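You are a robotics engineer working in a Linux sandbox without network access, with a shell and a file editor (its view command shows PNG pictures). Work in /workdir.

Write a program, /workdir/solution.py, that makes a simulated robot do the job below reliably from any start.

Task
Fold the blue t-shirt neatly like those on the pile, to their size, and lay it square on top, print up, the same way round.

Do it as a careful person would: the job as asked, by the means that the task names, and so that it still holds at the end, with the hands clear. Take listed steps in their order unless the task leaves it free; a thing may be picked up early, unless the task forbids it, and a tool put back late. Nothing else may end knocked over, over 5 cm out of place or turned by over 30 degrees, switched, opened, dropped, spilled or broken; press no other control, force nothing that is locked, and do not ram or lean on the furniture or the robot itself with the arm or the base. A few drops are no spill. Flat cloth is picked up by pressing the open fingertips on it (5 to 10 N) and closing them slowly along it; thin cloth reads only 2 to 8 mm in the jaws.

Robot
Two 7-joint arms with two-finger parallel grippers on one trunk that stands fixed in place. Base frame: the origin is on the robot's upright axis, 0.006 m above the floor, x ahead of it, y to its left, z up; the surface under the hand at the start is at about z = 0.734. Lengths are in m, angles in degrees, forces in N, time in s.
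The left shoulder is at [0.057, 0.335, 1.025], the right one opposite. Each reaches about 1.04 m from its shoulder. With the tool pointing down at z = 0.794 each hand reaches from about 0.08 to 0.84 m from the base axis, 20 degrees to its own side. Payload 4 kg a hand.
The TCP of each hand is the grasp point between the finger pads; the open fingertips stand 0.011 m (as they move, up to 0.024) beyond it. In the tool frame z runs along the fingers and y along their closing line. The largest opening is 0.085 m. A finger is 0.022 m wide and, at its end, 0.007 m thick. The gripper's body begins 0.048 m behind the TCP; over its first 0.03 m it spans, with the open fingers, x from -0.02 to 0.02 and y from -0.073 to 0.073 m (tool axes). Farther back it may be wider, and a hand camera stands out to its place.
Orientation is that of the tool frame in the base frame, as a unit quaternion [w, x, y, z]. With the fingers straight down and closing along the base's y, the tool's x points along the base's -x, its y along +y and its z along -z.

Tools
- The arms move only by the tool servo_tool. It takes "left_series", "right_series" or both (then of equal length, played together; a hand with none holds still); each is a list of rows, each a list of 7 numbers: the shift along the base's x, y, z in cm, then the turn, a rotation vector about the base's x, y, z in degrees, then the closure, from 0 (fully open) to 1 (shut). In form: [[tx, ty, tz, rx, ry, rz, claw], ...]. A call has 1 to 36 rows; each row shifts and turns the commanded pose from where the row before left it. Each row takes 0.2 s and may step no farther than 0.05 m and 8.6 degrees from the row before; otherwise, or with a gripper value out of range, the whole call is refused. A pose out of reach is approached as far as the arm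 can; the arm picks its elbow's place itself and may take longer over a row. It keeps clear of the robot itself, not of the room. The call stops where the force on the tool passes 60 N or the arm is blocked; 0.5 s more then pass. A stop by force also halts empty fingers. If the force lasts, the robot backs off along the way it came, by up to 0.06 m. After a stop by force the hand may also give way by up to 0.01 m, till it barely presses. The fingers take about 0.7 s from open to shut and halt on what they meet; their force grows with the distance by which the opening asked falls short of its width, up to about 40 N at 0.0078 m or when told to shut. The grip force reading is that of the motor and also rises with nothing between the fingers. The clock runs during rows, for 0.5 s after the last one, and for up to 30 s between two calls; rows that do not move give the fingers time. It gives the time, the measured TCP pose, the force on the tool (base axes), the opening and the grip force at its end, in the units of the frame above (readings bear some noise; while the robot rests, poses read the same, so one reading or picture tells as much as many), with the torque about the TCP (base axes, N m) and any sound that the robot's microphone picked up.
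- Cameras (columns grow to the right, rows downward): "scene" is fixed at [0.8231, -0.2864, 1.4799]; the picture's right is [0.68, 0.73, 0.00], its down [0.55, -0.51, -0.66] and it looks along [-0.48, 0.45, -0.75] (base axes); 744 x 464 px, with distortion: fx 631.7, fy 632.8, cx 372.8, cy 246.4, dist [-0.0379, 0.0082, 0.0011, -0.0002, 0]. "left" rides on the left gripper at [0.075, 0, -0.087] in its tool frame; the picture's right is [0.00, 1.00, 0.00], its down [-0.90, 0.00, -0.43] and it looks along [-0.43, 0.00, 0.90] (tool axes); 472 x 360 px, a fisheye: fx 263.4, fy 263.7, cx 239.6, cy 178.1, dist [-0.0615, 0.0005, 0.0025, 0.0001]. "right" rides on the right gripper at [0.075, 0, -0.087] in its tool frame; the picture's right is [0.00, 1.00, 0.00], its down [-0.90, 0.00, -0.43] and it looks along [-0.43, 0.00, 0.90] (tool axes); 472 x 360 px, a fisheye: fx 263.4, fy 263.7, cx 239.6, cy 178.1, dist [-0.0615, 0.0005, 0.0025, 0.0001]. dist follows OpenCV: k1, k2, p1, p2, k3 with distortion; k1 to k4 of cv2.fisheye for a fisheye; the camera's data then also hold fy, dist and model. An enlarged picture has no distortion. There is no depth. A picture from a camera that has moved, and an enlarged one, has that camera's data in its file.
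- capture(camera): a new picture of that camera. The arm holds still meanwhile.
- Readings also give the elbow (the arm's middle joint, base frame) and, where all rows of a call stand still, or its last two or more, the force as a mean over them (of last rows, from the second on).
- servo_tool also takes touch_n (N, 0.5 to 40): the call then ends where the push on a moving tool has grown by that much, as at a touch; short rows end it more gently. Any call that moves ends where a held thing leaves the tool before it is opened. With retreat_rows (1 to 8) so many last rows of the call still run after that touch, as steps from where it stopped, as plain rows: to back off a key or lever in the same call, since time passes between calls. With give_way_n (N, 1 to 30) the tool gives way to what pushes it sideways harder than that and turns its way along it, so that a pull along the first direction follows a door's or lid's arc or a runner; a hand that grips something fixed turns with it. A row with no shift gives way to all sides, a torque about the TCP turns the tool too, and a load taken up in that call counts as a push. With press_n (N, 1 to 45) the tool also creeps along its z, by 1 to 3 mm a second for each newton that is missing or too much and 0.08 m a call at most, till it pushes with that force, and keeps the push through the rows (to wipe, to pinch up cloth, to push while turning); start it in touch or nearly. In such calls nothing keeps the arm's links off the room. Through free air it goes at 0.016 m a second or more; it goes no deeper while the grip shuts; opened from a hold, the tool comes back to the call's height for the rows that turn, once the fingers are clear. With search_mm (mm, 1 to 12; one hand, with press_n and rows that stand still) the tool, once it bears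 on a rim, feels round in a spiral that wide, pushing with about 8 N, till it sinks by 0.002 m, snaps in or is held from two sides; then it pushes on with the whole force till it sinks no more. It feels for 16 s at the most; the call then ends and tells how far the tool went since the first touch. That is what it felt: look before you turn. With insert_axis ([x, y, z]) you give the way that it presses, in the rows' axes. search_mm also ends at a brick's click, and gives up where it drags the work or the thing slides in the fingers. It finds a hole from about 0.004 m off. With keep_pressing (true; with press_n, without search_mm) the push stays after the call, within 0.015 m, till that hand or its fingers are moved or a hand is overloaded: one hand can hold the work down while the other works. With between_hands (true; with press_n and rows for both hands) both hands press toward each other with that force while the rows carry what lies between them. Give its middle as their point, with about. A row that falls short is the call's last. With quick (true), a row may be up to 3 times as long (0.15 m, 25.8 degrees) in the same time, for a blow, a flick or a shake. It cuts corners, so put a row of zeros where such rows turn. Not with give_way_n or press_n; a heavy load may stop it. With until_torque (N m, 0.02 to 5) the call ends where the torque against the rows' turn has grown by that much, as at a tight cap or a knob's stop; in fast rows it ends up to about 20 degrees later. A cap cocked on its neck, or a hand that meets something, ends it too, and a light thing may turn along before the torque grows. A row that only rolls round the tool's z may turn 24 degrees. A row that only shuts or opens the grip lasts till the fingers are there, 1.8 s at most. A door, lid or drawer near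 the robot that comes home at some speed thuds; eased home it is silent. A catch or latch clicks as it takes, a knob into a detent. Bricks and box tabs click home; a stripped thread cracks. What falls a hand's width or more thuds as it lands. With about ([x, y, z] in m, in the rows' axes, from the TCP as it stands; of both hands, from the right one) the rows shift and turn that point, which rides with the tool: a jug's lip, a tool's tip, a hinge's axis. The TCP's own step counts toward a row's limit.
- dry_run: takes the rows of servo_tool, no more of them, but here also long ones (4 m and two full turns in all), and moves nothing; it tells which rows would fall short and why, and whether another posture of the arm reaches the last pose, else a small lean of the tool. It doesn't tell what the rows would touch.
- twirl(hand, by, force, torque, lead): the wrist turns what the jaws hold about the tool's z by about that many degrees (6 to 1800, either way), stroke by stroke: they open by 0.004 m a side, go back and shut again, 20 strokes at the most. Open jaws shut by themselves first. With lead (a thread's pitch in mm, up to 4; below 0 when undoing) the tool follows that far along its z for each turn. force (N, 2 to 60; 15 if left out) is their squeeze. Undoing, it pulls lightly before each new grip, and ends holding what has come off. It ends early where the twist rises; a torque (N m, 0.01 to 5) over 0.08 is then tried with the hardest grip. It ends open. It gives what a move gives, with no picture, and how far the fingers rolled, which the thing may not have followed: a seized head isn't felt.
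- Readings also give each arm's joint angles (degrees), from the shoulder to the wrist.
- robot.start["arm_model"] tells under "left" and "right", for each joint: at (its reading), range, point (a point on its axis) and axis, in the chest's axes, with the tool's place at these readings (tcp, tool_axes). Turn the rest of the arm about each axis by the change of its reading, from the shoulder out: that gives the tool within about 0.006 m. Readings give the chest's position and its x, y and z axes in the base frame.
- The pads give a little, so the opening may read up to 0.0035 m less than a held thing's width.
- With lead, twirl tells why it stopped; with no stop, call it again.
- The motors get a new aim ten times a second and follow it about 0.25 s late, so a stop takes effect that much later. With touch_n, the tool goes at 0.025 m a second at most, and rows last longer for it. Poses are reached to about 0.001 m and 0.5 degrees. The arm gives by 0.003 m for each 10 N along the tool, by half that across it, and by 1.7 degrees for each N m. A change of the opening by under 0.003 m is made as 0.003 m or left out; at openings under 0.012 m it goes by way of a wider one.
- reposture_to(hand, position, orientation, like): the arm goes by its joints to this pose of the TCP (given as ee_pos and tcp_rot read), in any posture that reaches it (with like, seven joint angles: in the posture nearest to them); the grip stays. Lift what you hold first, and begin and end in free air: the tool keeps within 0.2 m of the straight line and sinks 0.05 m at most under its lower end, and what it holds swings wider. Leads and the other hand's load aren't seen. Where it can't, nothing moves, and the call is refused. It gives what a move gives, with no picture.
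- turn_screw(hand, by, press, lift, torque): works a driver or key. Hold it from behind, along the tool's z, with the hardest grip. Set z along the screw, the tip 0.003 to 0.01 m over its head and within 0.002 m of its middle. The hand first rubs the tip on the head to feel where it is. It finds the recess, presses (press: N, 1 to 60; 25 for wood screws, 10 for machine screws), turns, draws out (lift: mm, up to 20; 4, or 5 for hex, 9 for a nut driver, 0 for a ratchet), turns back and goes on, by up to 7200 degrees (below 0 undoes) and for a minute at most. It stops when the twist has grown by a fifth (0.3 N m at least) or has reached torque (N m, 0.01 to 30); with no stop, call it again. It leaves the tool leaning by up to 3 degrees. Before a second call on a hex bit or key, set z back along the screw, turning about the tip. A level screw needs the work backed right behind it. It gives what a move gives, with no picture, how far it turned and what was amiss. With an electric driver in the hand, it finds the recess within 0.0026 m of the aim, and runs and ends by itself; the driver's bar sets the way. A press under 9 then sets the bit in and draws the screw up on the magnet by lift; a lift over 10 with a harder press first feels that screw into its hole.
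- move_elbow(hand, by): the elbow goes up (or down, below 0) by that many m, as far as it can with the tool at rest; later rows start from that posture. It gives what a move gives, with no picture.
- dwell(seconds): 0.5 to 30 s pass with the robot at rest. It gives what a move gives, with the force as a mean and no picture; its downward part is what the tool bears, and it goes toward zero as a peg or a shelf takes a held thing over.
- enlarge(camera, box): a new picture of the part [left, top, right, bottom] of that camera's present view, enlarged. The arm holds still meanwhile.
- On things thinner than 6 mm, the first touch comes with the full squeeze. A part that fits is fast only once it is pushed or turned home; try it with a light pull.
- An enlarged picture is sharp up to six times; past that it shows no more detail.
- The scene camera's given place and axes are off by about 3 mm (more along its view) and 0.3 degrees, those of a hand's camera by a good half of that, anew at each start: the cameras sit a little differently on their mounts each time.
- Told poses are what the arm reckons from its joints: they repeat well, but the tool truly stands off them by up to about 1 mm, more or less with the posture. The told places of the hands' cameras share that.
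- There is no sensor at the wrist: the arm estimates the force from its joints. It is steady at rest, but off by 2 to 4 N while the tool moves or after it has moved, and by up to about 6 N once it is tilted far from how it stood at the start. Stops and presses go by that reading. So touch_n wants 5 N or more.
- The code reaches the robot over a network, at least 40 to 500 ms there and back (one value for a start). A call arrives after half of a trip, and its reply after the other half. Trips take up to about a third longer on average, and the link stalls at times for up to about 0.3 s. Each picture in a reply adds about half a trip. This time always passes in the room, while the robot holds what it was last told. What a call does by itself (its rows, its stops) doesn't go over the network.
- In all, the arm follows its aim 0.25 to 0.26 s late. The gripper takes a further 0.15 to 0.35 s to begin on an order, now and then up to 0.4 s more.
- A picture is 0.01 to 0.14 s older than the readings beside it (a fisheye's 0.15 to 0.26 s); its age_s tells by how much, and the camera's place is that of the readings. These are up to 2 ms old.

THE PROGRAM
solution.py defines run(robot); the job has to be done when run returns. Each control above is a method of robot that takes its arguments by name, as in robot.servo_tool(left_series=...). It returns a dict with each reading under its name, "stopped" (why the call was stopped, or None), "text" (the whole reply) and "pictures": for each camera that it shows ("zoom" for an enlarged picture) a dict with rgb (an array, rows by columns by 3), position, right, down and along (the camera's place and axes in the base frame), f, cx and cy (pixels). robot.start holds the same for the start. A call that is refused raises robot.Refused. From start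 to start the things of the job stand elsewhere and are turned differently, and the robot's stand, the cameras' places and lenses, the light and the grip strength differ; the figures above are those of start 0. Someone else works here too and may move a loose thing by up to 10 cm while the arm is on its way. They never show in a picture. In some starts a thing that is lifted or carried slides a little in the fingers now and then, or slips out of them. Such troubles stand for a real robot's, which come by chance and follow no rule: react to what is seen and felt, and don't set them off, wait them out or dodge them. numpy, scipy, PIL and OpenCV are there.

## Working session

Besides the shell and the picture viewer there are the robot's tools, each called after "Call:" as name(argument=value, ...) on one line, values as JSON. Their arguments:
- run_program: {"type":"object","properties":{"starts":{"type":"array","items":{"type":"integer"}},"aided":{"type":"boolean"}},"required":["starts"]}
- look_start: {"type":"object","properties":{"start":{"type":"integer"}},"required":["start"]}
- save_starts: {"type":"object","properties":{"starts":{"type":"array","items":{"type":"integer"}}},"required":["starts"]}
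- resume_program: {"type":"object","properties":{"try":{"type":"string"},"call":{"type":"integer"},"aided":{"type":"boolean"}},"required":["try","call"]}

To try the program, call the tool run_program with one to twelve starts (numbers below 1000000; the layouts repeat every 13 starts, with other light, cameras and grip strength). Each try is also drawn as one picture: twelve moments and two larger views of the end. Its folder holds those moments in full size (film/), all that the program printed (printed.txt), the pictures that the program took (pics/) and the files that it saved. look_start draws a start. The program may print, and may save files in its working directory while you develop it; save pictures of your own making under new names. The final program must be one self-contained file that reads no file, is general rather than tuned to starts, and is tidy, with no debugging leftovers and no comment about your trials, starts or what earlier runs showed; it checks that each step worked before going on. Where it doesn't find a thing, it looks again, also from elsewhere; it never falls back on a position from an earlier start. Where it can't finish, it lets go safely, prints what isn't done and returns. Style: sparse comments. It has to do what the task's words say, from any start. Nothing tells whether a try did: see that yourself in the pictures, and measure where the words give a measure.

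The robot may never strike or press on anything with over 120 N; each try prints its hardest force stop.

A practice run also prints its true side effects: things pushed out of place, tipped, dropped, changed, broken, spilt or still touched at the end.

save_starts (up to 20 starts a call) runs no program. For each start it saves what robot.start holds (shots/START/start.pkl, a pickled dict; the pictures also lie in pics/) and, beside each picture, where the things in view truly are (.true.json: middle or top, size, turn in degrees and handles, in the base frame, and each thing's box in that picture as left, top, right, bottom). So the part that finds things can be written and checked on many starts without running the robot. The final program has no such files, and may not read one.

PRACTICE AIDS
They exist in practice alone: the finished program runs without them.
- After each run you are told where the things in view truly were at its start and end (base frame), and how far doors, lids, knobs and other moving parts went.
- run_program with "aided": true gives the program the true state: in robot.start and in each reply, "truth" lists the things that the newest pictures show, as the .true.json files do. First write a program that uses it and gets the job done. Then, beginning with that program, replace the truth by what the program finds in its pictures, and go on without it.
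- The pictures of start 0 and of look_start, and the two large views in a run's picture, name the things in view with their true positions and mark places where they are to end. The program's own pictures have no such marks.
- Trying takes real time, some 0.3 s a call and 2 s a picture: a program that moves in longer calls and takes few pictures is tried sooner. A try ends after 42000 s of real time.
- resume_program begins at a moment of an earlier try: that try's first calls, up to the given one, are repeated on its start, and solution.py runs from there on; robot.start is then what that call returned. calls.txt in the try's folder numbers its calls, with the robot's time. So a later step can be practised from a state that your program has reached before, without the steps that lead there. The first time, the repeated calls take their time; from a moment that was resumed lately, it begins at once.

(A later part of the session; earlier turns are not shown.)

View /workdir/v/o.png

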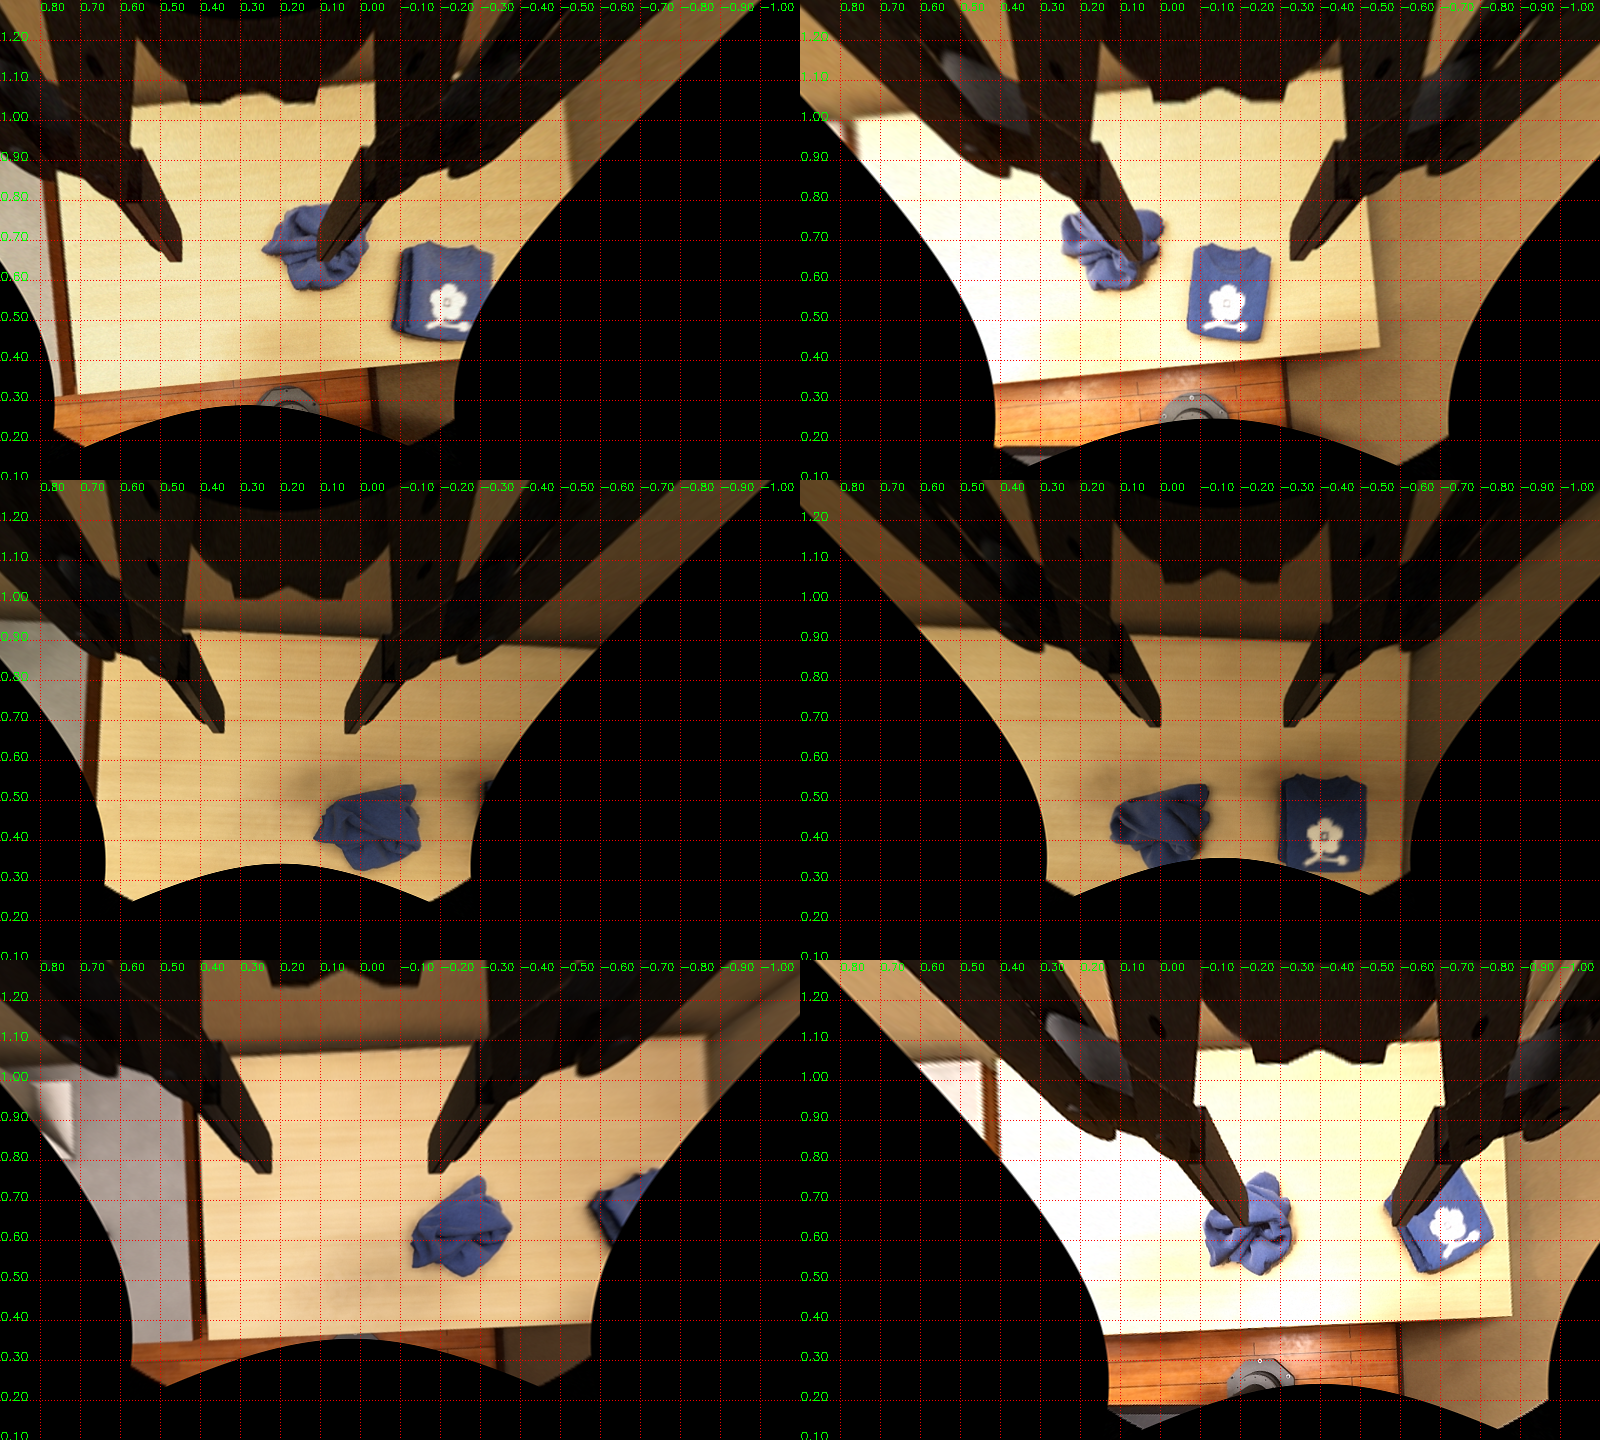

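Call:
look_start(start=13)

```text
clock: 0.0
left_ee_pos: [0.5248, 0.3792, 1.0133]
left_tcp_rot: [0.001, 0.0, 1.0, 0.0]
left_force: [0.0, 0.0, 0.0]
left_wrist_torque: [0.0, 0.0, 0.0]
left_gripper_width: 0.0853
left_grasp_force: 0.0
left_joint angles: [12.4, 24.2, 28.1, 84.0, -11.6, 74.6, -163.3]
left_elbow: [0.2331, 0.299, 1.4071]
right_ee_pos: [0.4466, -0.1096, 1.0684]
right_tcp_rot: [0.0, 0.0, 1.0, 0.001]
right_force: [0.0, 0.0, 0.0]
right_wrist_torque: [0.0, 0.0, 0.0]
right_gripper_width: 0.0853
right_grasp_force: 0.1
right_joint angles: [11.1, 20.8, -27.1, 79.2, 9.3, 82.2, 142.0]
right_elbow: [0.205, -0.3078, 1.419]
chest position: [0.0001, 0.0001, 1.0248]
chest axes: [[1.0, 0.0002, 0.0], [-0.0002, 1.0, 0.0], [0.0, 0.0, 1.0]]
pictures: runs/002_start13/pics/000_scene.png, runs/002_start13/pics/000_right.png, runs/002_start13/pics/000_left.png
```

```bash
cd /workdir; cat > dev/bot.py <<'EOF'
import numpy as np, time
from scipy.spatial.transform import Rotation as Rot
DOWN=Rot.from_quat([0,1,0,0])
def tool(yaw=0,pitch=0,roll=0):
    return Rot.from_euler('ZYX',[yaw,pitch,roll],degrees=True)*DOWN
class Bot:
    def __init__(s,robot):
        s.r=robot; s.s=robot.start; s.t0=time.time()
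        s.claw={h:float(np.clip(1-s.s[h+'_gripper_width']/0.085,0,1)) for h in('left','right')}
        for h in s.claw:
            if s.s[h+'_grasp_force']>10: s.claw[h]=1.0
        s.n=0
    def pos(s,h): return np.array(s.s[h+'_ee_pos'],float)
    def rot(s,h):
        w,x,y,z=s.s[h+'_tcp_rot']; return Rot.from_quat([x,y,z,w])
    def log(s,tag=''):
        r=s.s
        print(f"#{s.n} {tag} t={r['clock']:.1f} real={time.time()-s.t0:.0f}",*[f"{h[0].upper()}{np.round(r[h+'_ee_pos'],4).tolist()} F{r[h+'_force']} w{r[h+'_gripper_width']} g{r[h+'_grasp_force']}" for h in('left','right')],r['stopped'],list(r.get('pictures',{})),flush=True)
    def servo(s,rows,tag='',**kw):
        s.s=s.r.servo_tool(**{h+'_series':[[float(v) for v in x] for x in r] for h,r in rows.items()},**kw); s.n+=1
        for h,r in rows.items(): s.claw[h]=float(r[-1][6])
        s.log(tag); return s.s
    def path(s,ways,step=0.04,turn=8,tag='',hold=0,**kw):
        cur={h:(s.pos(h),s.rot(h),s.claw[h]) for h in ways[0]}
        rows={h:[] for h in cur}
        for w in ways:
            tg={}
            for h in cur:
                p,R,c=(list(w.get(h,()))+[None]*3)[:3]
                tg[h]=(cur[h][0] if p is None else np.array(p,float),cur[h][1] if R is None else R,cur[h][2] if c is None else c)
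            n=max(1,w.get('n',1),*[int(np.ceil(max(np.linalg.norm(tg[h][0]-cur[h][0])/step,np.degrees((tg[h][1]*cur[h][1].inv()).magnitude())/turn))) for h in cur]) if False else max(1,*[int(np.ceil(max(np.linalg.norm(tg[h][0]-cur[h][0])/step,np.degrees((tg[h][1]*cur[h][1].inv()).magnitude())/turn))) for h in cur])
            for h in cur:
                d=(tg[h][0]-cur[h][0])*100/n; rv=(tg[h][1]*cur[h][1].inv()).as_rotvec(degrees=True)/n
                rows[h]+=[[*d,*rv,cur[h][2]+(tg[h][2]-cur[h][2])*(i+1)/n] for i in range(n)]
            cur=tg
        for h in rows: rows[h]+=[[0]*6+[cur[h][2]]]*hold
        N=len(next(iter(rows.values())))
        for i in range(0,N,36):
            r=s.servo({h:[x[:6]+[min(1,max(0,x[6]))] for x in v[i:i+36]] for h,v in rows.items()},tag,**kw)
            if r['stopped']: break
        return r
    def go(s,h,p=None,R=None,c=None,**kw): return s.path([{h:(p,R,c)}],**kw)
    def cap(s,c):
        r=s.r.capture(camera=c); s.n+=1
        for t in r.get('truth',[]) if isinstance(r.get('truth'),list) else []:
            if t['name']=='blue t-shirt': print('   truth',t)
        return r['pictures'][c]
EOF
cat > solution.py <<'EOF'
import sys,os; sys.path.insert(0,'/workdir/dev')
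from bot import *
def run(robot):
    print(os.getcwd(), robot.start.get('truth'))
    b=Bot(robot)
    zt=0.737
    r=b.path([{'right':([0.56,-0.366,0.92],tool(0,25),0),'left':([0.64,0.03,0.95],tool(0,25),0)}])
    print(r['text']); print(r.keys())
    b.cap('right'); b.cap('left'); b.log()
    b.path([{'right':([0.5,-0.35,1.1],tool(90,-40),0),'left':([0.632,0.078,0.80],tool(-90),0.45)}])
    b.cap('left')
    r=b.go('left',[0.632,0.078,0.74],touch_n=6); print(r['text'])
    r=b.servo({'left':[[0]*6+[c] for c in np.linspace(0.45,1,8)]+[[0]*6+[1]]*2},press_n=7); print(r['text'])
    b.cap('left')
    r=b.go('left',[0.55,0.1,1.3]); print(r['text'])
    b.cap('right'); b.cap('scene'); b.cap('left'); b.log()
EOF
```

```text
(no output)
```

Call:
run_program(starts=[2], aided=true)

```text
start 2: the program ran to its end; ended at 26 s after 12 calls; force stops 0; side effects: shop shirt is still touched; picture: runs/003_start2/film.png
truly, at the start (base frame, m): blue t-shirt middle [0.603, -0.016, 0.765], its own corners (two of the hem, then the upper outer ends) [[0.618, -0.027, 0.74], [0.603, 0.038, 0.74], [0.593, 0.079, 0.744], [0.644, -0.106, 0.74]], the middle of its top edge [0.637, 0.094, 0.741], 24% lying open; folded blue t-shirt middle [0.52, -0.366, 0.77], turned -96.0 degrees; folded blue t-shirt middle [0.53, -0.364, 0.749], turned -99.0 degrees
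truly, at the end (base frame, m): blue t-shirt middle [0.596, 0.065, 0.879], its own corners (two of the hem, then the upper outer ends) [[0.626, 0.03, 0.741], [0.568, 0.081, 0.74], [0.597, 0.126, 0.876], [0.648, 0.112, 0.826]], the middle of its top edge [0.59, 0.089, 1.012], 15% lying open; folded blue t-shirt middle [0.52, -0.366, 0.77], turned -96.0 degrees; folded blue t-shirt middle [0.53, -0.364, 0.749], turned -99.0 degrees
7, -0.131, 0.745], [0.681, 0.069, 0.759], [0.507, 0.051, 0.744]], 'top_z': 0.805, 'own_corners': [[0.619, -0.026, 0.74], [0.602, 0.038, 0.74], [0.594, 0.077, 0.74], [0.644, -0.106, 0.74]], 'lies_open': 0.24, 'neck': [0.633, 0.074, 0.74]}
#9  t=24.9 real=157 L[0.586, 0.0913, 1.0409] F[0.5, -2.4, -0.6] w0.006 g4.7 R[0.5322, -0.3404, 0.987] F[-1.7, 1.0, 0.2] w0.0852 g0.1 None []
clock: 24.9
left_ee_pos: [0.586, 0.0913, 1.0409]
left_tcp_rot: [-0.117, 0.229, 0.966, -0.003]
left_force: [0.5, -2.4, -0.6]
left_wrist_torque: [0.51, 0.11, -0.08]
left_gripper_width: 0.006
left_grasp_force: 4.7
left_joint angles: [17.4, 56.8, -34.1, 21.4, 24.4, 117.6, 175.4]
left_elbow: [0.3961, 0.231, 1.2582]
left hand out of reach, approached as far as the arm can: row 8 (row 8: joint 6, 7 at its end (1 is at the shoulder); short by 0.027 m and 0.0 degrees)
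right_ee_pos: [0.5322, -0.3404, 0.987]
right_tcp_rot: [-0.066, -0.22, 0.971, 0.074]
right_force: [-1.7, 1.0, 0.2]
right_wrist_torque: [0.01, -0.2, 0.04]
right_gripper_width: 0.0852
right_grasp_force: 0.1
right_joint angles: [-37.6, 51.4, -74.5, 73.3, 38.5, 93.5, 175.5]
right_elbow: [0.3111, -0.5358, 1.2921]
left joints allow a turn about the tool's z of: [0.0, -360.0]
chest position: [-0.0002, 0.0, 1.0249]
chest axes: [[1.0, 0.0, 0.0], [0.0, 1.0, 0.0], [0.0, 0.0, 1.0]]
stops so far: 1
   truth {'name': 'blue t-shirt', 'centre': [0.595, 0.066, 0.879], 'corners': [[0.488, 0.028, 0.751], [0.659, 0.0, 0.797], [0.685, 0.093, 0.823], [0.555, 0.13, 1.014]], 'top_z': 1.052, 'own_corners': [[0.626, 0.03, 0.741], [0.568, 0.081, 0.74], [0.597, 0.13, 0.877], [0.646, 0.116, 0.827]], 'lies_open': 0.15, 'neck': [0.59, 0.089, 1.013]}
   truth {'name': 'blue t-shirt', 'centre': [0.596, 0.065, 0.879], 'corners': [[0.488, 0.028, 0.751], [0.659, -0.001, 0.797], [0.686, 0.088, 0.823], [0.555, 0.13, 1.013]], 'top_z': 1.052, 'own_corners': [[0.626, 0.03, 0.741], [0.568, 0.081, 0.74], [0.597, 0.125, 0.876], [0.648, 0.111, 0.826]], 'lies_open': 0.15, 'neck': [0.59, 0.089, 1.012]}
   truth {'name': 'blue t-shirt', 'centre': [0.596, 0.066, 0.879], 'corners': [[0.488, 0.028, 0.751], [0.659, 0.0, 0.796], [0.687, 0.091, 0.823], [0.555, 0.13, 1.013]], 'top_z': 1.052, 'own_corners': [[0.626, 0.03, 0.741], [0.568, 0.081, 0.74], [0.597, 0.127, 0.876], [0.648, 0.114, 0.827]], 'lies_open': 0.14, 'neck': [0.59, 0.089, 1.012]}
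#12  t=24.9 real=166 L[0.586, 0.0913, 1.0409] F[0.5, -2.4, -0.6] w0.006 g4.7 R[0.5322, -0.3404, 0.987] F[-1.7, 1.0, 0.2] w0.0852 g0.1 None []
```

```bash
ls /workdir/runs/*
```

```text
/workdir/runs/002_start13:
pics

/workdir/runs/003_start2:
calls.txt
film
film.png
pics
printed.txt
solution.py
```

```bash
cd /workdir; cut -c1-400 runs/003_start2/printed.txt | head -90; cut -c1-200 runs/003_start2/calls.txt; ls runs/003_start2/*/
```

```text
/workdir/runs/003_start2 [{'name': 'blue t-shirt', 'centre': [0.603, -0.016, 0.765], 'corners': [[0.507, 0.052, 0.745], [0.519, -0.072, 0.77], [0.67, -0.133, 0.747], [0.668, 0.078, 0.747]], 'top_z': 0.812, 'own_corners': [[0.618, -0.027, 0.74], [0.603, 0.038, 0.74], [0.593, 0.079, 0.744], [0.644, -0.106, 0.74]], 'lies_open': 0.24, 'neck': [0.637, 0.094, 0.741]}, {'name': 'folded blue t-shirt', 'ce
#1  t=2.8 real=2 L[0.6025, 0.0819, 0.9719] F[1.8, -1.7, -0.2] w0.0852 g0.0 R[0.5445, -0.3373, 0.9412] F[-0.1, 0.3, -0.5] w0.0852 g0.1 None []
clock: 2.8
left_ee_pos: [0.6025, 0.0819, 0.9719]
left_tcp_rot: [-0.16, 0.0, 0.987, 0.001]
left_force: [1.8, -1.7, -0.2]
left_wrist_torque: [0.41, 0.32, -0.12]
left_gripper_width: 0.0852
left_grasp_force: 0.0
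left_joint angles: [17.0, 66.0, -38.0, 15.5, 25.9, 117.8, 150.3]
left_elbow: [0.4278, 0.224, 1.1991]
left hand out of reach, approached as far as the arm can: row 7 (row 7: joint 6 at its end (1 is at the shoulder); short by 0.032 m and 3.0 degrees)
right_ee_pos: [0.5445, -0.3373, 0.9412]
right_tcp_rot: [-0.189, 0.0, 0.982, 0.0]
right_force: [-0.1, 0.3, -0.5]
right_wrist_torque: [0.24, 0.14, -0.03]
right_gripper_width: 0.0852
right_grasp_force: 0.1
right_joint angles: [-14.3, 49.0, -31.2, 60.9, 18.8, 97.0, 166.8]
right_elbow: [0.364, -0.414, 1.3029]
left joints allow a turn about the tool's z of: [20.0, -330.0]
right joints allow a turn about the tool's z of: [360.0, -30.0]
chest position: [-0.0002, 0.0, 1.0249]
chest axes: [[1.0, 0.0, 0.0], [0.0, 1.0, 0.0], [0.0, 0.0, 1.0]]
dict_keys(['stopped', 'text', 'clock', 'left_ee_pos', 'left_tcp_rot', 'left_force', 'left_wrist_torque', 'left_gripper_width', 'left_grasp_force', 'left_joint angles', 'left_elbow', 'left hand out of reach, approached as far as the arm can', 'right_ee_pos', 'right_tcp_rot', 'right_force', 'right_wrist_torque', 'right_gripper_width', 'right_grasp_force', 'right_joint angles', 'right_elbow', "left j
   truth {'name': 'blue t-shirt', 'centre': [0.603, -0.016, 0.765], 'corners': [[0.507, 0.052, 0.745], [0.519, -0.072, 0.77], [0.67, -0.133, 0.747], [0.668, 0.078, 0.747]], 'top_z': 0.812, 'own_corners': [[0.618, -0.027, 0.74], [0.603, 0.038, 0.74], [0.593, 0.079, 0.744], [0.644, -0.106, 0.74]], 'lies_open': 0.24, 'neck': [0.637, 0.094, 0.741]}
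   truth {'name': 'blue t-shirt', 'centre': [0.603, -0.016, 0.765], 'corners': [[0.507, 0.052, 0.745], [0.519, -0.072, 0.77], [0.67, -0.133, 0.747], [0.668, 0.078, 0.747]], 'top_z': 0.812, 'own_corners': [[0.618, -0.027, 0.74], [0.603, 0.038, 0.74], [0.593, 0.079, 0.744], [0.644, -0.106, 0.74]], 'lies_open': 0.24, 'neck': [0.637, 0.094, 0.741]}
#3  t=2.8 real=3 L[0.6025, 0.0819, 0.9719] F[1.8, -1.7, -0.2] w0.0852 g0.0 R[0.5445, -0.3373, 0.9412] F[-0.1, 0.3, -0.5] w0.0852 g0.1 None []
#4  t=5.4 real=4 L[0.6107, 0.0801, 0.9218] F[-0.4, -2.0, 1.3] w0.0692 g0.0 R[0.5321, -0.3407, 0.987] F[-1.2, 0.4, 0.9] w0.0852 g0.1 stopped in row 6 (right hand): the arm was blocked (upper arm on something outside); the commanded pose is now the measured one []
   truth {'name': 'blue t-shirt', 'centre': [0.603, -0.016, 0.765], 'corners': [[0.507, 0.052, 0.745], [0.519, -0.072, 0.77], [0.67, -0.133, 0.747], [0.668, 0.078, 0.747]], 'top_z': 0.812, 'own_corners': [[0.618, -0.027, 0.74], [0.603, 0.038, 0.74], [0.593, 0.079, 0.744], [0.644, -0.106, 0.74]], 'lies_open': 0.24, 'neck': [0.637, 0.094, 0.741]}
#6  t=13.3 real=31 L[0.6295, 0.0782, 0.7669] F[1.8, -1.6, 2.4] w0.0472 g0.1 R[0.5321, -0.3404, 0.987] F[-1.7, 0.2, 0.6] w0.0852 g0.0 stopped in row 5 (left hand): the force on the tool changed by as much as was asked; the commanded pose now lies on the row's line, as far along as the tool got []
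clock: 13.3
left_ee_pos: [0.6295, 0.0782, 0.7669]
left_tcp_rot: [-0.119, 0.228, 0.966, -0.005]
left_force: [1.8, -1.6, 2.4]
left_wrist_torque: [0.37, 0.23, -0.04]
left_gripper_width: 0.0472
left_grasp_force: 0.1
left_joint angles: [12.8, 74.4, -38.0, 37.4, 32.0, 88.1, 171.8]
left_elbow: [0.4561, 0.247, 1.1419]
right_ee_pos: [0.5321, -0.3404, 0.987]
right_tcp_rot: [-0.066, -0.22, 0.971, 0.074]
right_force: [-1.7, 0.2, 0.6]
right_wrist_torque: [0.1, -0.19, 0.04]
right_gripper_width: 0.0852
right_grasp_force: 0.0
right_joint angles: [-37.6, 51.4, -74.5, 73.3, 38.5, 93.5, 175.5]
right_elbow: [0.3111, -0.5358, 1.2921]
left joints allow a turn about the tool's z of: [0.0, -360.0]
chest position: [-0.0002, 0.0, 1.0249]
chest axes: [[1.0, 0.0, 0.0], [0.0, 1.0, 0.0], [0.0, 0.0, 1.0]]
stops so far: 1
stopped in row 5 (left hand): the force on the tool changed by as much as was asked; the commanded pose now lies on the row's line, as far along as the tool got
#7  t=22.1 real=129 L[0.6286, 0.076, 0.7682] F[-1.1, -4.1, 7.5] w0.0064 g6.2 R[0.5319, -0.3404, 0.987] F[-1.7, 0.2, 0.3] w0.0852 g0.0 None []
clock: 22.1
left_ee_pos: [0.6286, 0.076, 0.7682]
left_tcp_rot: [-0.117, 0.231, 0.966, -0.004]
left_force: [-1.1, -4.1, 7.5]
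left_mean force: [-0.6, -4.43, 6.98]
left_wrist_torque: [0.42, 0.06, -0.11]
left_gripper_width: 0.0064
left_grasp_force: 6.2
left_joint angles: [13.1, 74.3, -37.9, 37.5, 32.0, 88.1, 171.9]
left_elbow: [0.4551, 0.2448, 1.143]
right_ee_pos: [0.5319, -0.3404, 0.987]
right_tcp_rot: [-0.066, -0.22, 0.971, 0.074]
right_force: [-1.7, 0.2, 0.3]
right_mean force: [-1.68, 0.06, 0.29]
right_wrist_torque: [0.1, -0.19, 0.03]
right_gripper_width: 0.0852
right_grasp_force: 0.0
right_joint angles: [-37.6, 51.4, -74.5, 73.3, 38.5, 93.5, 175.5]
right_elbow: [0.3111, -0.5358, 1.2921]
left joints allow a turn about the tool's z of: [0.0, -360.0]
chest position: [-0.0004, 0.0, 1.0249]
chest axes: [[1.0, 0.0, 0.0002], [0.0, 1.0, 0.0], [-0.0002, 0.0, 1.0]]
stops so far: 1
   truth {'name': 'blue t-shirt', 'centre': [0.609, -0.008, 0.76], 'corners': [[0.507, -0.043, 0.764], [0.677, -0.131, 0.745], [0.681, 0.069, 0.759], [0.507, 0.051, 0.744]], 'top_z': 0.805, 'own_corners': [[0.619, -0.026, 0.74], [0.602, 0.038, 0.74], [0.594, 0.077, 0.74], [0.644, -0.106, 0.74]], 'lies_open': 0.24, 'neck': [0.633, 0.074, 0.74]}
#9  t=24.9 real=157 L[0.586, 0.0913, 1.0409] F[0.5, -2.4, -0.6] w0.006 g4.7 R[0.5322, -0.3404, 0.987] F[-1.7, 1.0, 0.2] w0.0852 g0.1 None []
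clock: 24.9
left_ee_pos: [0.586, 0.0913, 1.0409]
left_tcp_rot: [-0.117, 0.229, 0.966, -0.003]
left_force: [0.5, -2.4, -0.6]
left_wrist_torque: [0.51, 0.11, -0.08]
left_gripper_width: 0.006
left_grasp_force: 4.7
left_joint angles: [17.4, 56.8, -34.1, 21.4, 24.4, 117.6, 175.4]
left_elbow: [0.3961, 0.231, 1.2582]
left hand out of reach, approached as far as the arm can: row 8 (row 8: joint 6, 7 at its end (1 is at the shoulder); short by 0.027 m and 0.0 degrees)
right_ee_pos: [0.5322, -0.3404, 0.987]
1 2.8 s servo_tool
2 3.0 s capture
3 3.4 s capture
4 5.4 s servo_tool
5 5.7 s capture
6 13.3 s servo_tool
7 22.1 s servo_tool
8 22.3 s capture
9 24.9 s servo_tool
10 25.1 s capture
11 25.5 s capture
12 25.8 s capture
runs/003_start2/film/:
00_0s.png
01_0s.png
02_5s.png
03_5s.png
04_13s.png
05_13s.png
06_22s.png
07_22s.png
08_25s.png
09_25s.png
10_26s.png
11_26s.png

runs/003_start2/pics/:
000_left.json
000_left.png
000_right.json
000_right.png
000_scene.json
000_scene.png
002_right.json
002_right.png
003_left.json
003_left.png
006_left.json
006_left.png
011_left.json
011_left.png
013_right.json
013_right.png
014_scene.json
014_scene.png
015_left.json
015_left.png
```

View /workdir/runs/003_start2/film.png

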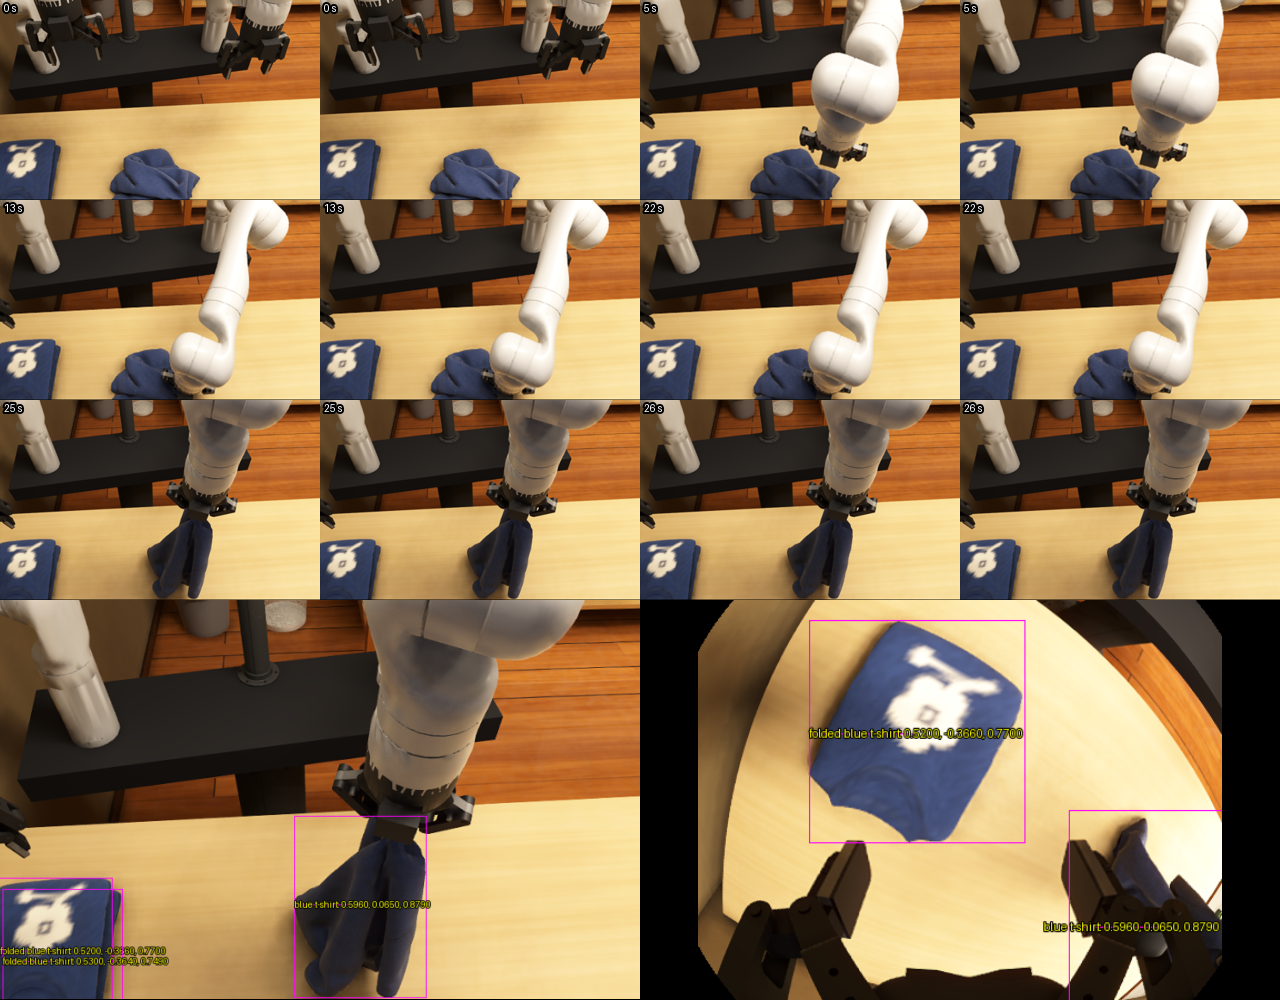

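```bash
cd /workdir; cat > dev/mont.py <<'EOF'
import sys
from PIL import Image, ImageDraw
def mont(files,out,cols=3,h=540):
    ims=[Image.open(f).convert('RGB') if isinstance(f,str) else Image.fromarray(f) for f in files]
    ims=[i.resize((int(i.width*h/i.height),h),Image.LANCZOS) for i in ims]
    w=max(i.width for i in ims); rows=(len(ims)+cols-1)//cols
    W=Image.new('RGB',(w*min(cols,len(ims)),h*rows))
    for k,i in enumerate(ims):
        if isinstance(files[k],str): ImageDraw.Draw(i).text((3,3),files[k].replace('runs/','').replace('pics/',''),fill=(0,255,0))
        W.paste(i,(k%cols*w,k//cols*h))
    W.save(out)
if __name__=='__main__':
    mont(sys.argv[3:],'/workdir/v/m.png',int(sys.argv[1]),int(sys.argv[2]))
EOF
python3 dev/mont.py 2 600 runs/003_start2/pics/{002_right,003_left,006_left,015_left}.png
```

```text
(no output)
```

View /workdir/v/m.png

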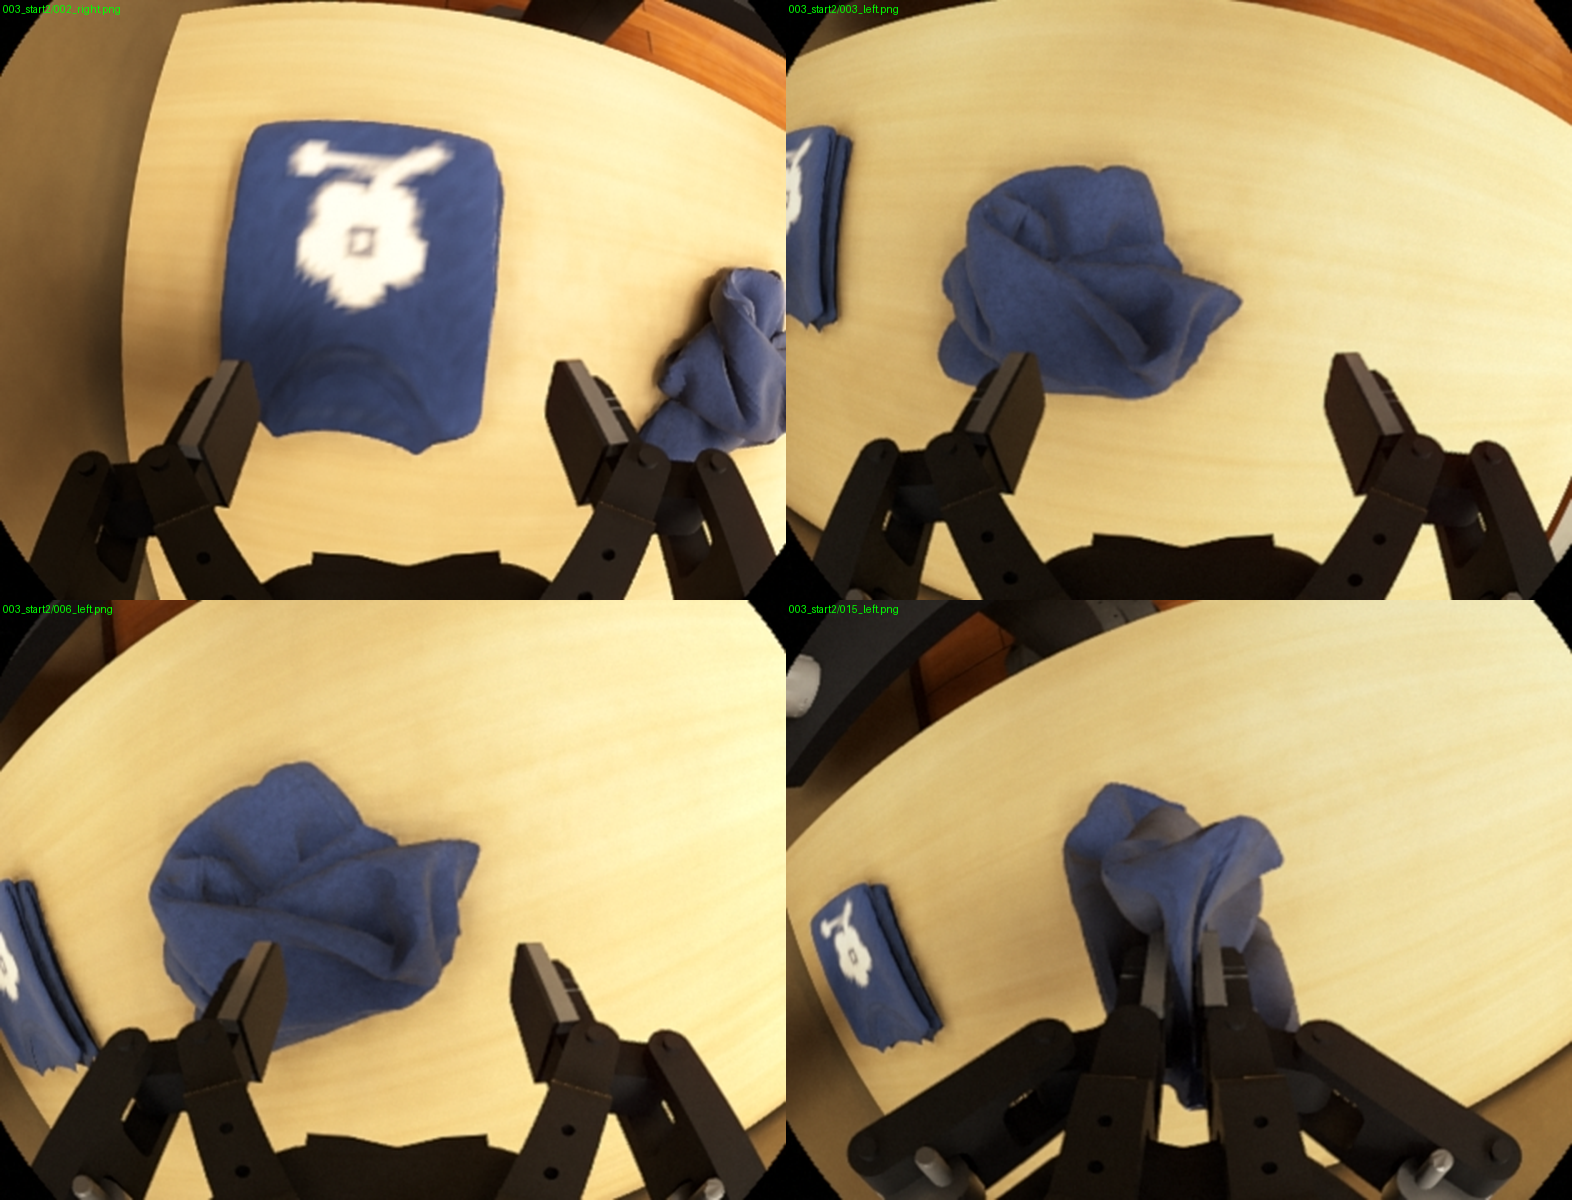

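```bash
cd /workdir; cat > dev/kin.py <<'EOF'
import numpy as np
from scipy.spatial.transform import Rotation as Rot
class Arm:
    def __init__(s,m,chest):
        s.at=np.radians(m['at']); s.rng=np.radians(m['range']); s.pt=np.array(m['point'])+chest
        s.ax=np.array(m['axis']); s.ax/=np.linalg.norm(s.ax,axis=1)[:,None]
        s.tcp=np.array(m['tcp'])+chest; s.R=Rot.from_matrix(np.array(m['tool_axes']).T).as_matrix()
    def fk(s,q):
        Rs=Rot.from_rotvec(s.ax*(q-s.at)[:,None]).as_matrix()
        R=np.eye(3); t=np.zeros(3); P=[];A=[]
        for i in range(7):
            P.append(R@s.pt[i]+t); A.append(R@s.ax[i])
            t=t+R@(s.pt[i]-Rs[i]@s.pt[i]); R=R@Rs[i]
        return R@s.tcp+t,R@s.R,np.array(P),np.array(A)
    def swivel(s,P):
        n=P[5]-P[1]; n/=np.linalg.norm(n); side=np.cross([0,0,1],n); side/=np.linalg.norm(side); up=np.cross(n,side)
        e=P[3]-P[1]; return np.degrees(np.arctan2(e@side,e@up))
    def ik(s,p,R,q=None,q3=0):
        R=R.as_matrix()
        if q is None:
            w=np.array(p)-0.31*R[:,2]-s.pt[1]
            q=np.array([np.arctan2(w[1],w[0])*s.ax[0,2],0.5,0,1.4,0,1.0,0])
        q=q.copy(); q[2]=np.radians(q3)
        for _ in range(60):
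            x,Rx,P,A=s.fk(q)
            e=np.r_[p-x,0.3*Rot.from_matrix(R@Rx.T).as_rotvec()]
            if np.linalg.norm(e)<2e-4: break
            J=np.vstack([np.cross(A,x-P).T,0.3*A.T]); J[:,2]=0
            d=J.T@np.linalg.solve(J@J.T+1e-4*np.eye(6),e)
            q=np.clip(q+d*min(1,0.3/np.abs(d).max()),s.rng[:,0],s.rng[:,1])
        return q,np.linalg.norm(e)
EOF
python3 -c "
import sys;sys.path.insert(0,'dev')
from kin import *; from bot import tool
import pickle
d=pickle.load(open('shots/2/start.pkl','rb'))
np.set_printoptions(precision=3,suppress=True)
for h,sg in(('left',1),('right',-1)):
    a=Arm(d['arm_model'][h],np.array(d['chest position']))
    for p,R in [([0.6,0.2,1.3],tool(180,45)),([0.55,0.1,1.42],tool(180-40*sg,80)),([0.5,0.2,1.0],tool(180,0)),([0.5,0.1,1.1],tool(180,0)),([0.5,0.1,1.2],tool(180,0)),([0.5,0.1,1.25],tool(180,30)),([0.7,0.1,1.25],tool(180,30)),([0.7,0.1,1.25],tool(180,45)),([0.75,0.2,.75],tool(180,0)),([0.85,0.2,.75],tool(180,25)),([0.3,0.2,.75],tool(180,0)),([0.4,0.2,.75],tool(180,30)),([0.5,0.2,.75],tool(90,0))]:
        p=np.array(p)*[1,sg,1]; q,e=a.ik(p,R); print(h,p,np.degrees(q).round(),round(e,4),a.fk(q)[2][3])
"
cat >> dev/bot.py <<'EOF'
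    def arm(s,h):
        from kin import Arm
        import pickle
        d=s.r.start if 'arm_model' in s.r.start else pickle.load(open('/workdir/shots/2/start.pkl','rb'))
        return Arm(d['arm_model'][h],np.array(d['chest position']))
    def repo(s,h,p,R,q3=0):
        q,e=s.arm(h).ik(np.array(p,float),R,q3=q3)
        x,y,z,w=R.as_quat()
        s.s=s.r.reposture_to(hand=h,position=[float(v) for v in p],orientation=[w,x,y,z],like=np.degrees(q).tolist()); s.n+=1; s.log('repo')
        print('   want',np.degrees(q).round(),e,'got',s.s[h+'_joint angles'])
        return s.s
EOF
cat > solution.py <<'EOF'
import sys,os,pickle; sys.path.insert(0,'/workdir/dev')
from bot import *
def run(robot):
    b=Bot(robot)
    print(b.repo('left',[0.5,0.22,1.15],tool(180,25))['text'])
    b.repo('right',[0.5,-0.22,1.15],tool(180,25))
    b.path([{'left':([0.62,0.2,1.3],tool(180,30),0),'right':([0.62,-0.2,1.3],tool(180,30),0)}])
    b.cap('left'); b.cap('right')
    b.path([{'left':([0.38,0.2,1.27],tool(180,25),0),'right':([0.38,-0.2,1.27],tool(180,25),0)}])
    b.cap('left'); b.cap('right'); b.cap('scene')
    rng=np.random.default_rng(int(os.getcwd().split('start')[-1]))
    rec=[]
    for i in range(12):
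        w={}
        for h,sg in(('left',1),('right',-1)):
            w[h]=([rng.uniform(.4,.62),sg*rng.uniform(.15,.25),rng.uniform(.93,1.05)],tool(180+rng.uniform(-70,70),rng.uniform(0,20)),0)
        a={k:v for k,v in b.s.items() if k!='pictures'}
        r=b.path([w]); print('   ',r['left_joint angles'],r['left_elbow'],r['right_joint angles'],r['right_elbow'])
        rec.append((a,w,r))
        if r['right_elbow'][1]<-0.4: b.repo('right',[0.5,-0.22,1.1],tool(180,25))
    pickle.dump(rec,open('rec.pkl','wb'))
EOF
```

```text
left [0.6 0.2 1.3] [ 22.   6.   0.  70.  17.  62. -24.] 0.0 [0.1   0.32  1.444]
left [0.55 0.1  1.42] [  7.  -7.   0.  92. -64.  36.  66.] 0.0 [0.007 0.342 1.442]
left [0.5 0.2 1. ] [ 16.  23.   0.  87.   0.  71. -16.] 0.0 [0.217 0.29  1.413]
left [0.5 0.1 1.1] [ 27.  26.   0.  63.   0.  91. -27.] 0.0 [0.224 0.251 1.404]
left [0.5 0.1 1.2] [ 27.  29.   0.  39.   0. 112. -27.] 0.0 [0.244 0.24  1.392]
left [0.5  0.1  1.25] [ 39.   8.   0.  67.  18.  80. -38.] 0.0 [0.111 0.296 1.441]
left [0.7  0.1  1.25] [ 25.  41.   0.  15.  12.  96. -21.] 0.0001 [0.313 0.217 1.342]
left [0.7  0.1  1.25] [ 28.  24.   0.  55.  23.  62. -32.] 0.0 [0.213 0.253 1.409]
left [0.75 0.2  0.75] [ 11.  73.   0.  34.   0.  73. -11.] 0.0 [0.456 0.262 1.151]
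left [0.85 0.2  0.75] [ 11.  69.   0.  48.   8.  38. -16.] 0.0001 [0.447 0.26  1.175]
left [0.3  0.2  0.75] [ 28.  34.   0. 139.   0.   6. -28.] 0.0 [0.272 0.223 1.372]
left [0.4  0.2  0.75] [  35.   44.    0.  145.  153.   41. -175.] 0.0833 [0.303 0.164 1.326]
left [0.5  0.2  0.75] [ 16.  44.   0. 104.  -0.  32.  74.] 0.0 [0.343 0.253 1.327]
right [ 0.6 -0.2  1.3] [ 22.   6.   0.  71.  17.  62. -24.] 0.0 [ 0.1   -0.32   1.444]
right [ 0.55 -0.1   1.42] [  7.  -7.   0.  92. -64.  36.  66.] 0.0 [ 0.007 -0.342  1.442]
right [ 0.5 -0.2  1. ] [ 16.  23.   0.  87.  -0.  71. -16.] 0.0 [ 0.217 -0.29   1.413]
right [ 0.5 -0.1  1.1] [ 27.  26.   0.  63.  -0.  91. -27.] 0.0 [ 0.224 -0.251  1.404]
right [ 0.5 -0.1  1.2] [ 27.  29.   0.  39.  -0. 112. -27.] 0.0 [ 0.244 -0.24   1.392]
right [ 0.5  -0.1   1.25] [ 39.   8.   0.  67.  18.  80. -38.] 0.0 [ 0.111 -0.296  1.441]
right [ 0.7  -0.1   1.25] [ 25.  41.   0.  15.  12.  96. -21.] 0.0001 [ 0.312 -0.217  1.342]
right [ 0.7  -0.1   1.25] [ 28.  24.   0.  55.  23.  62. -32.] 0.0 [ 0.213 -0.253  1.409]
right [ 0.75 -0.2   0.75] [ 11.  73.   0.  34.  -0.  73. -11.] 0.0 [ 0.455 -0.262  1.151]
right [ 0.85 -0.2   0.75] [ 11.  69.   0.  48.   8.  38. -16.] 0.0001 [ 0.446 -0.26   1.175]
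right [ 0.3  -0.2   0.75] [ 28.  34.   0. 139.   0.   6. -28.] 0.0 [ 0.272 -0.222  1.372]
right [ 0.4  -0.2   0.75] [  35.   44.    0.  145.  153.   41. -175.] 0.0836 [ 0.303 -0.164  1.325]
right [ 0.5  -0.2   0.75] [  16.   44.    0.  104.   -0.   32. -106.] 0.0 [ 0.343 -0.253  1.327]
```

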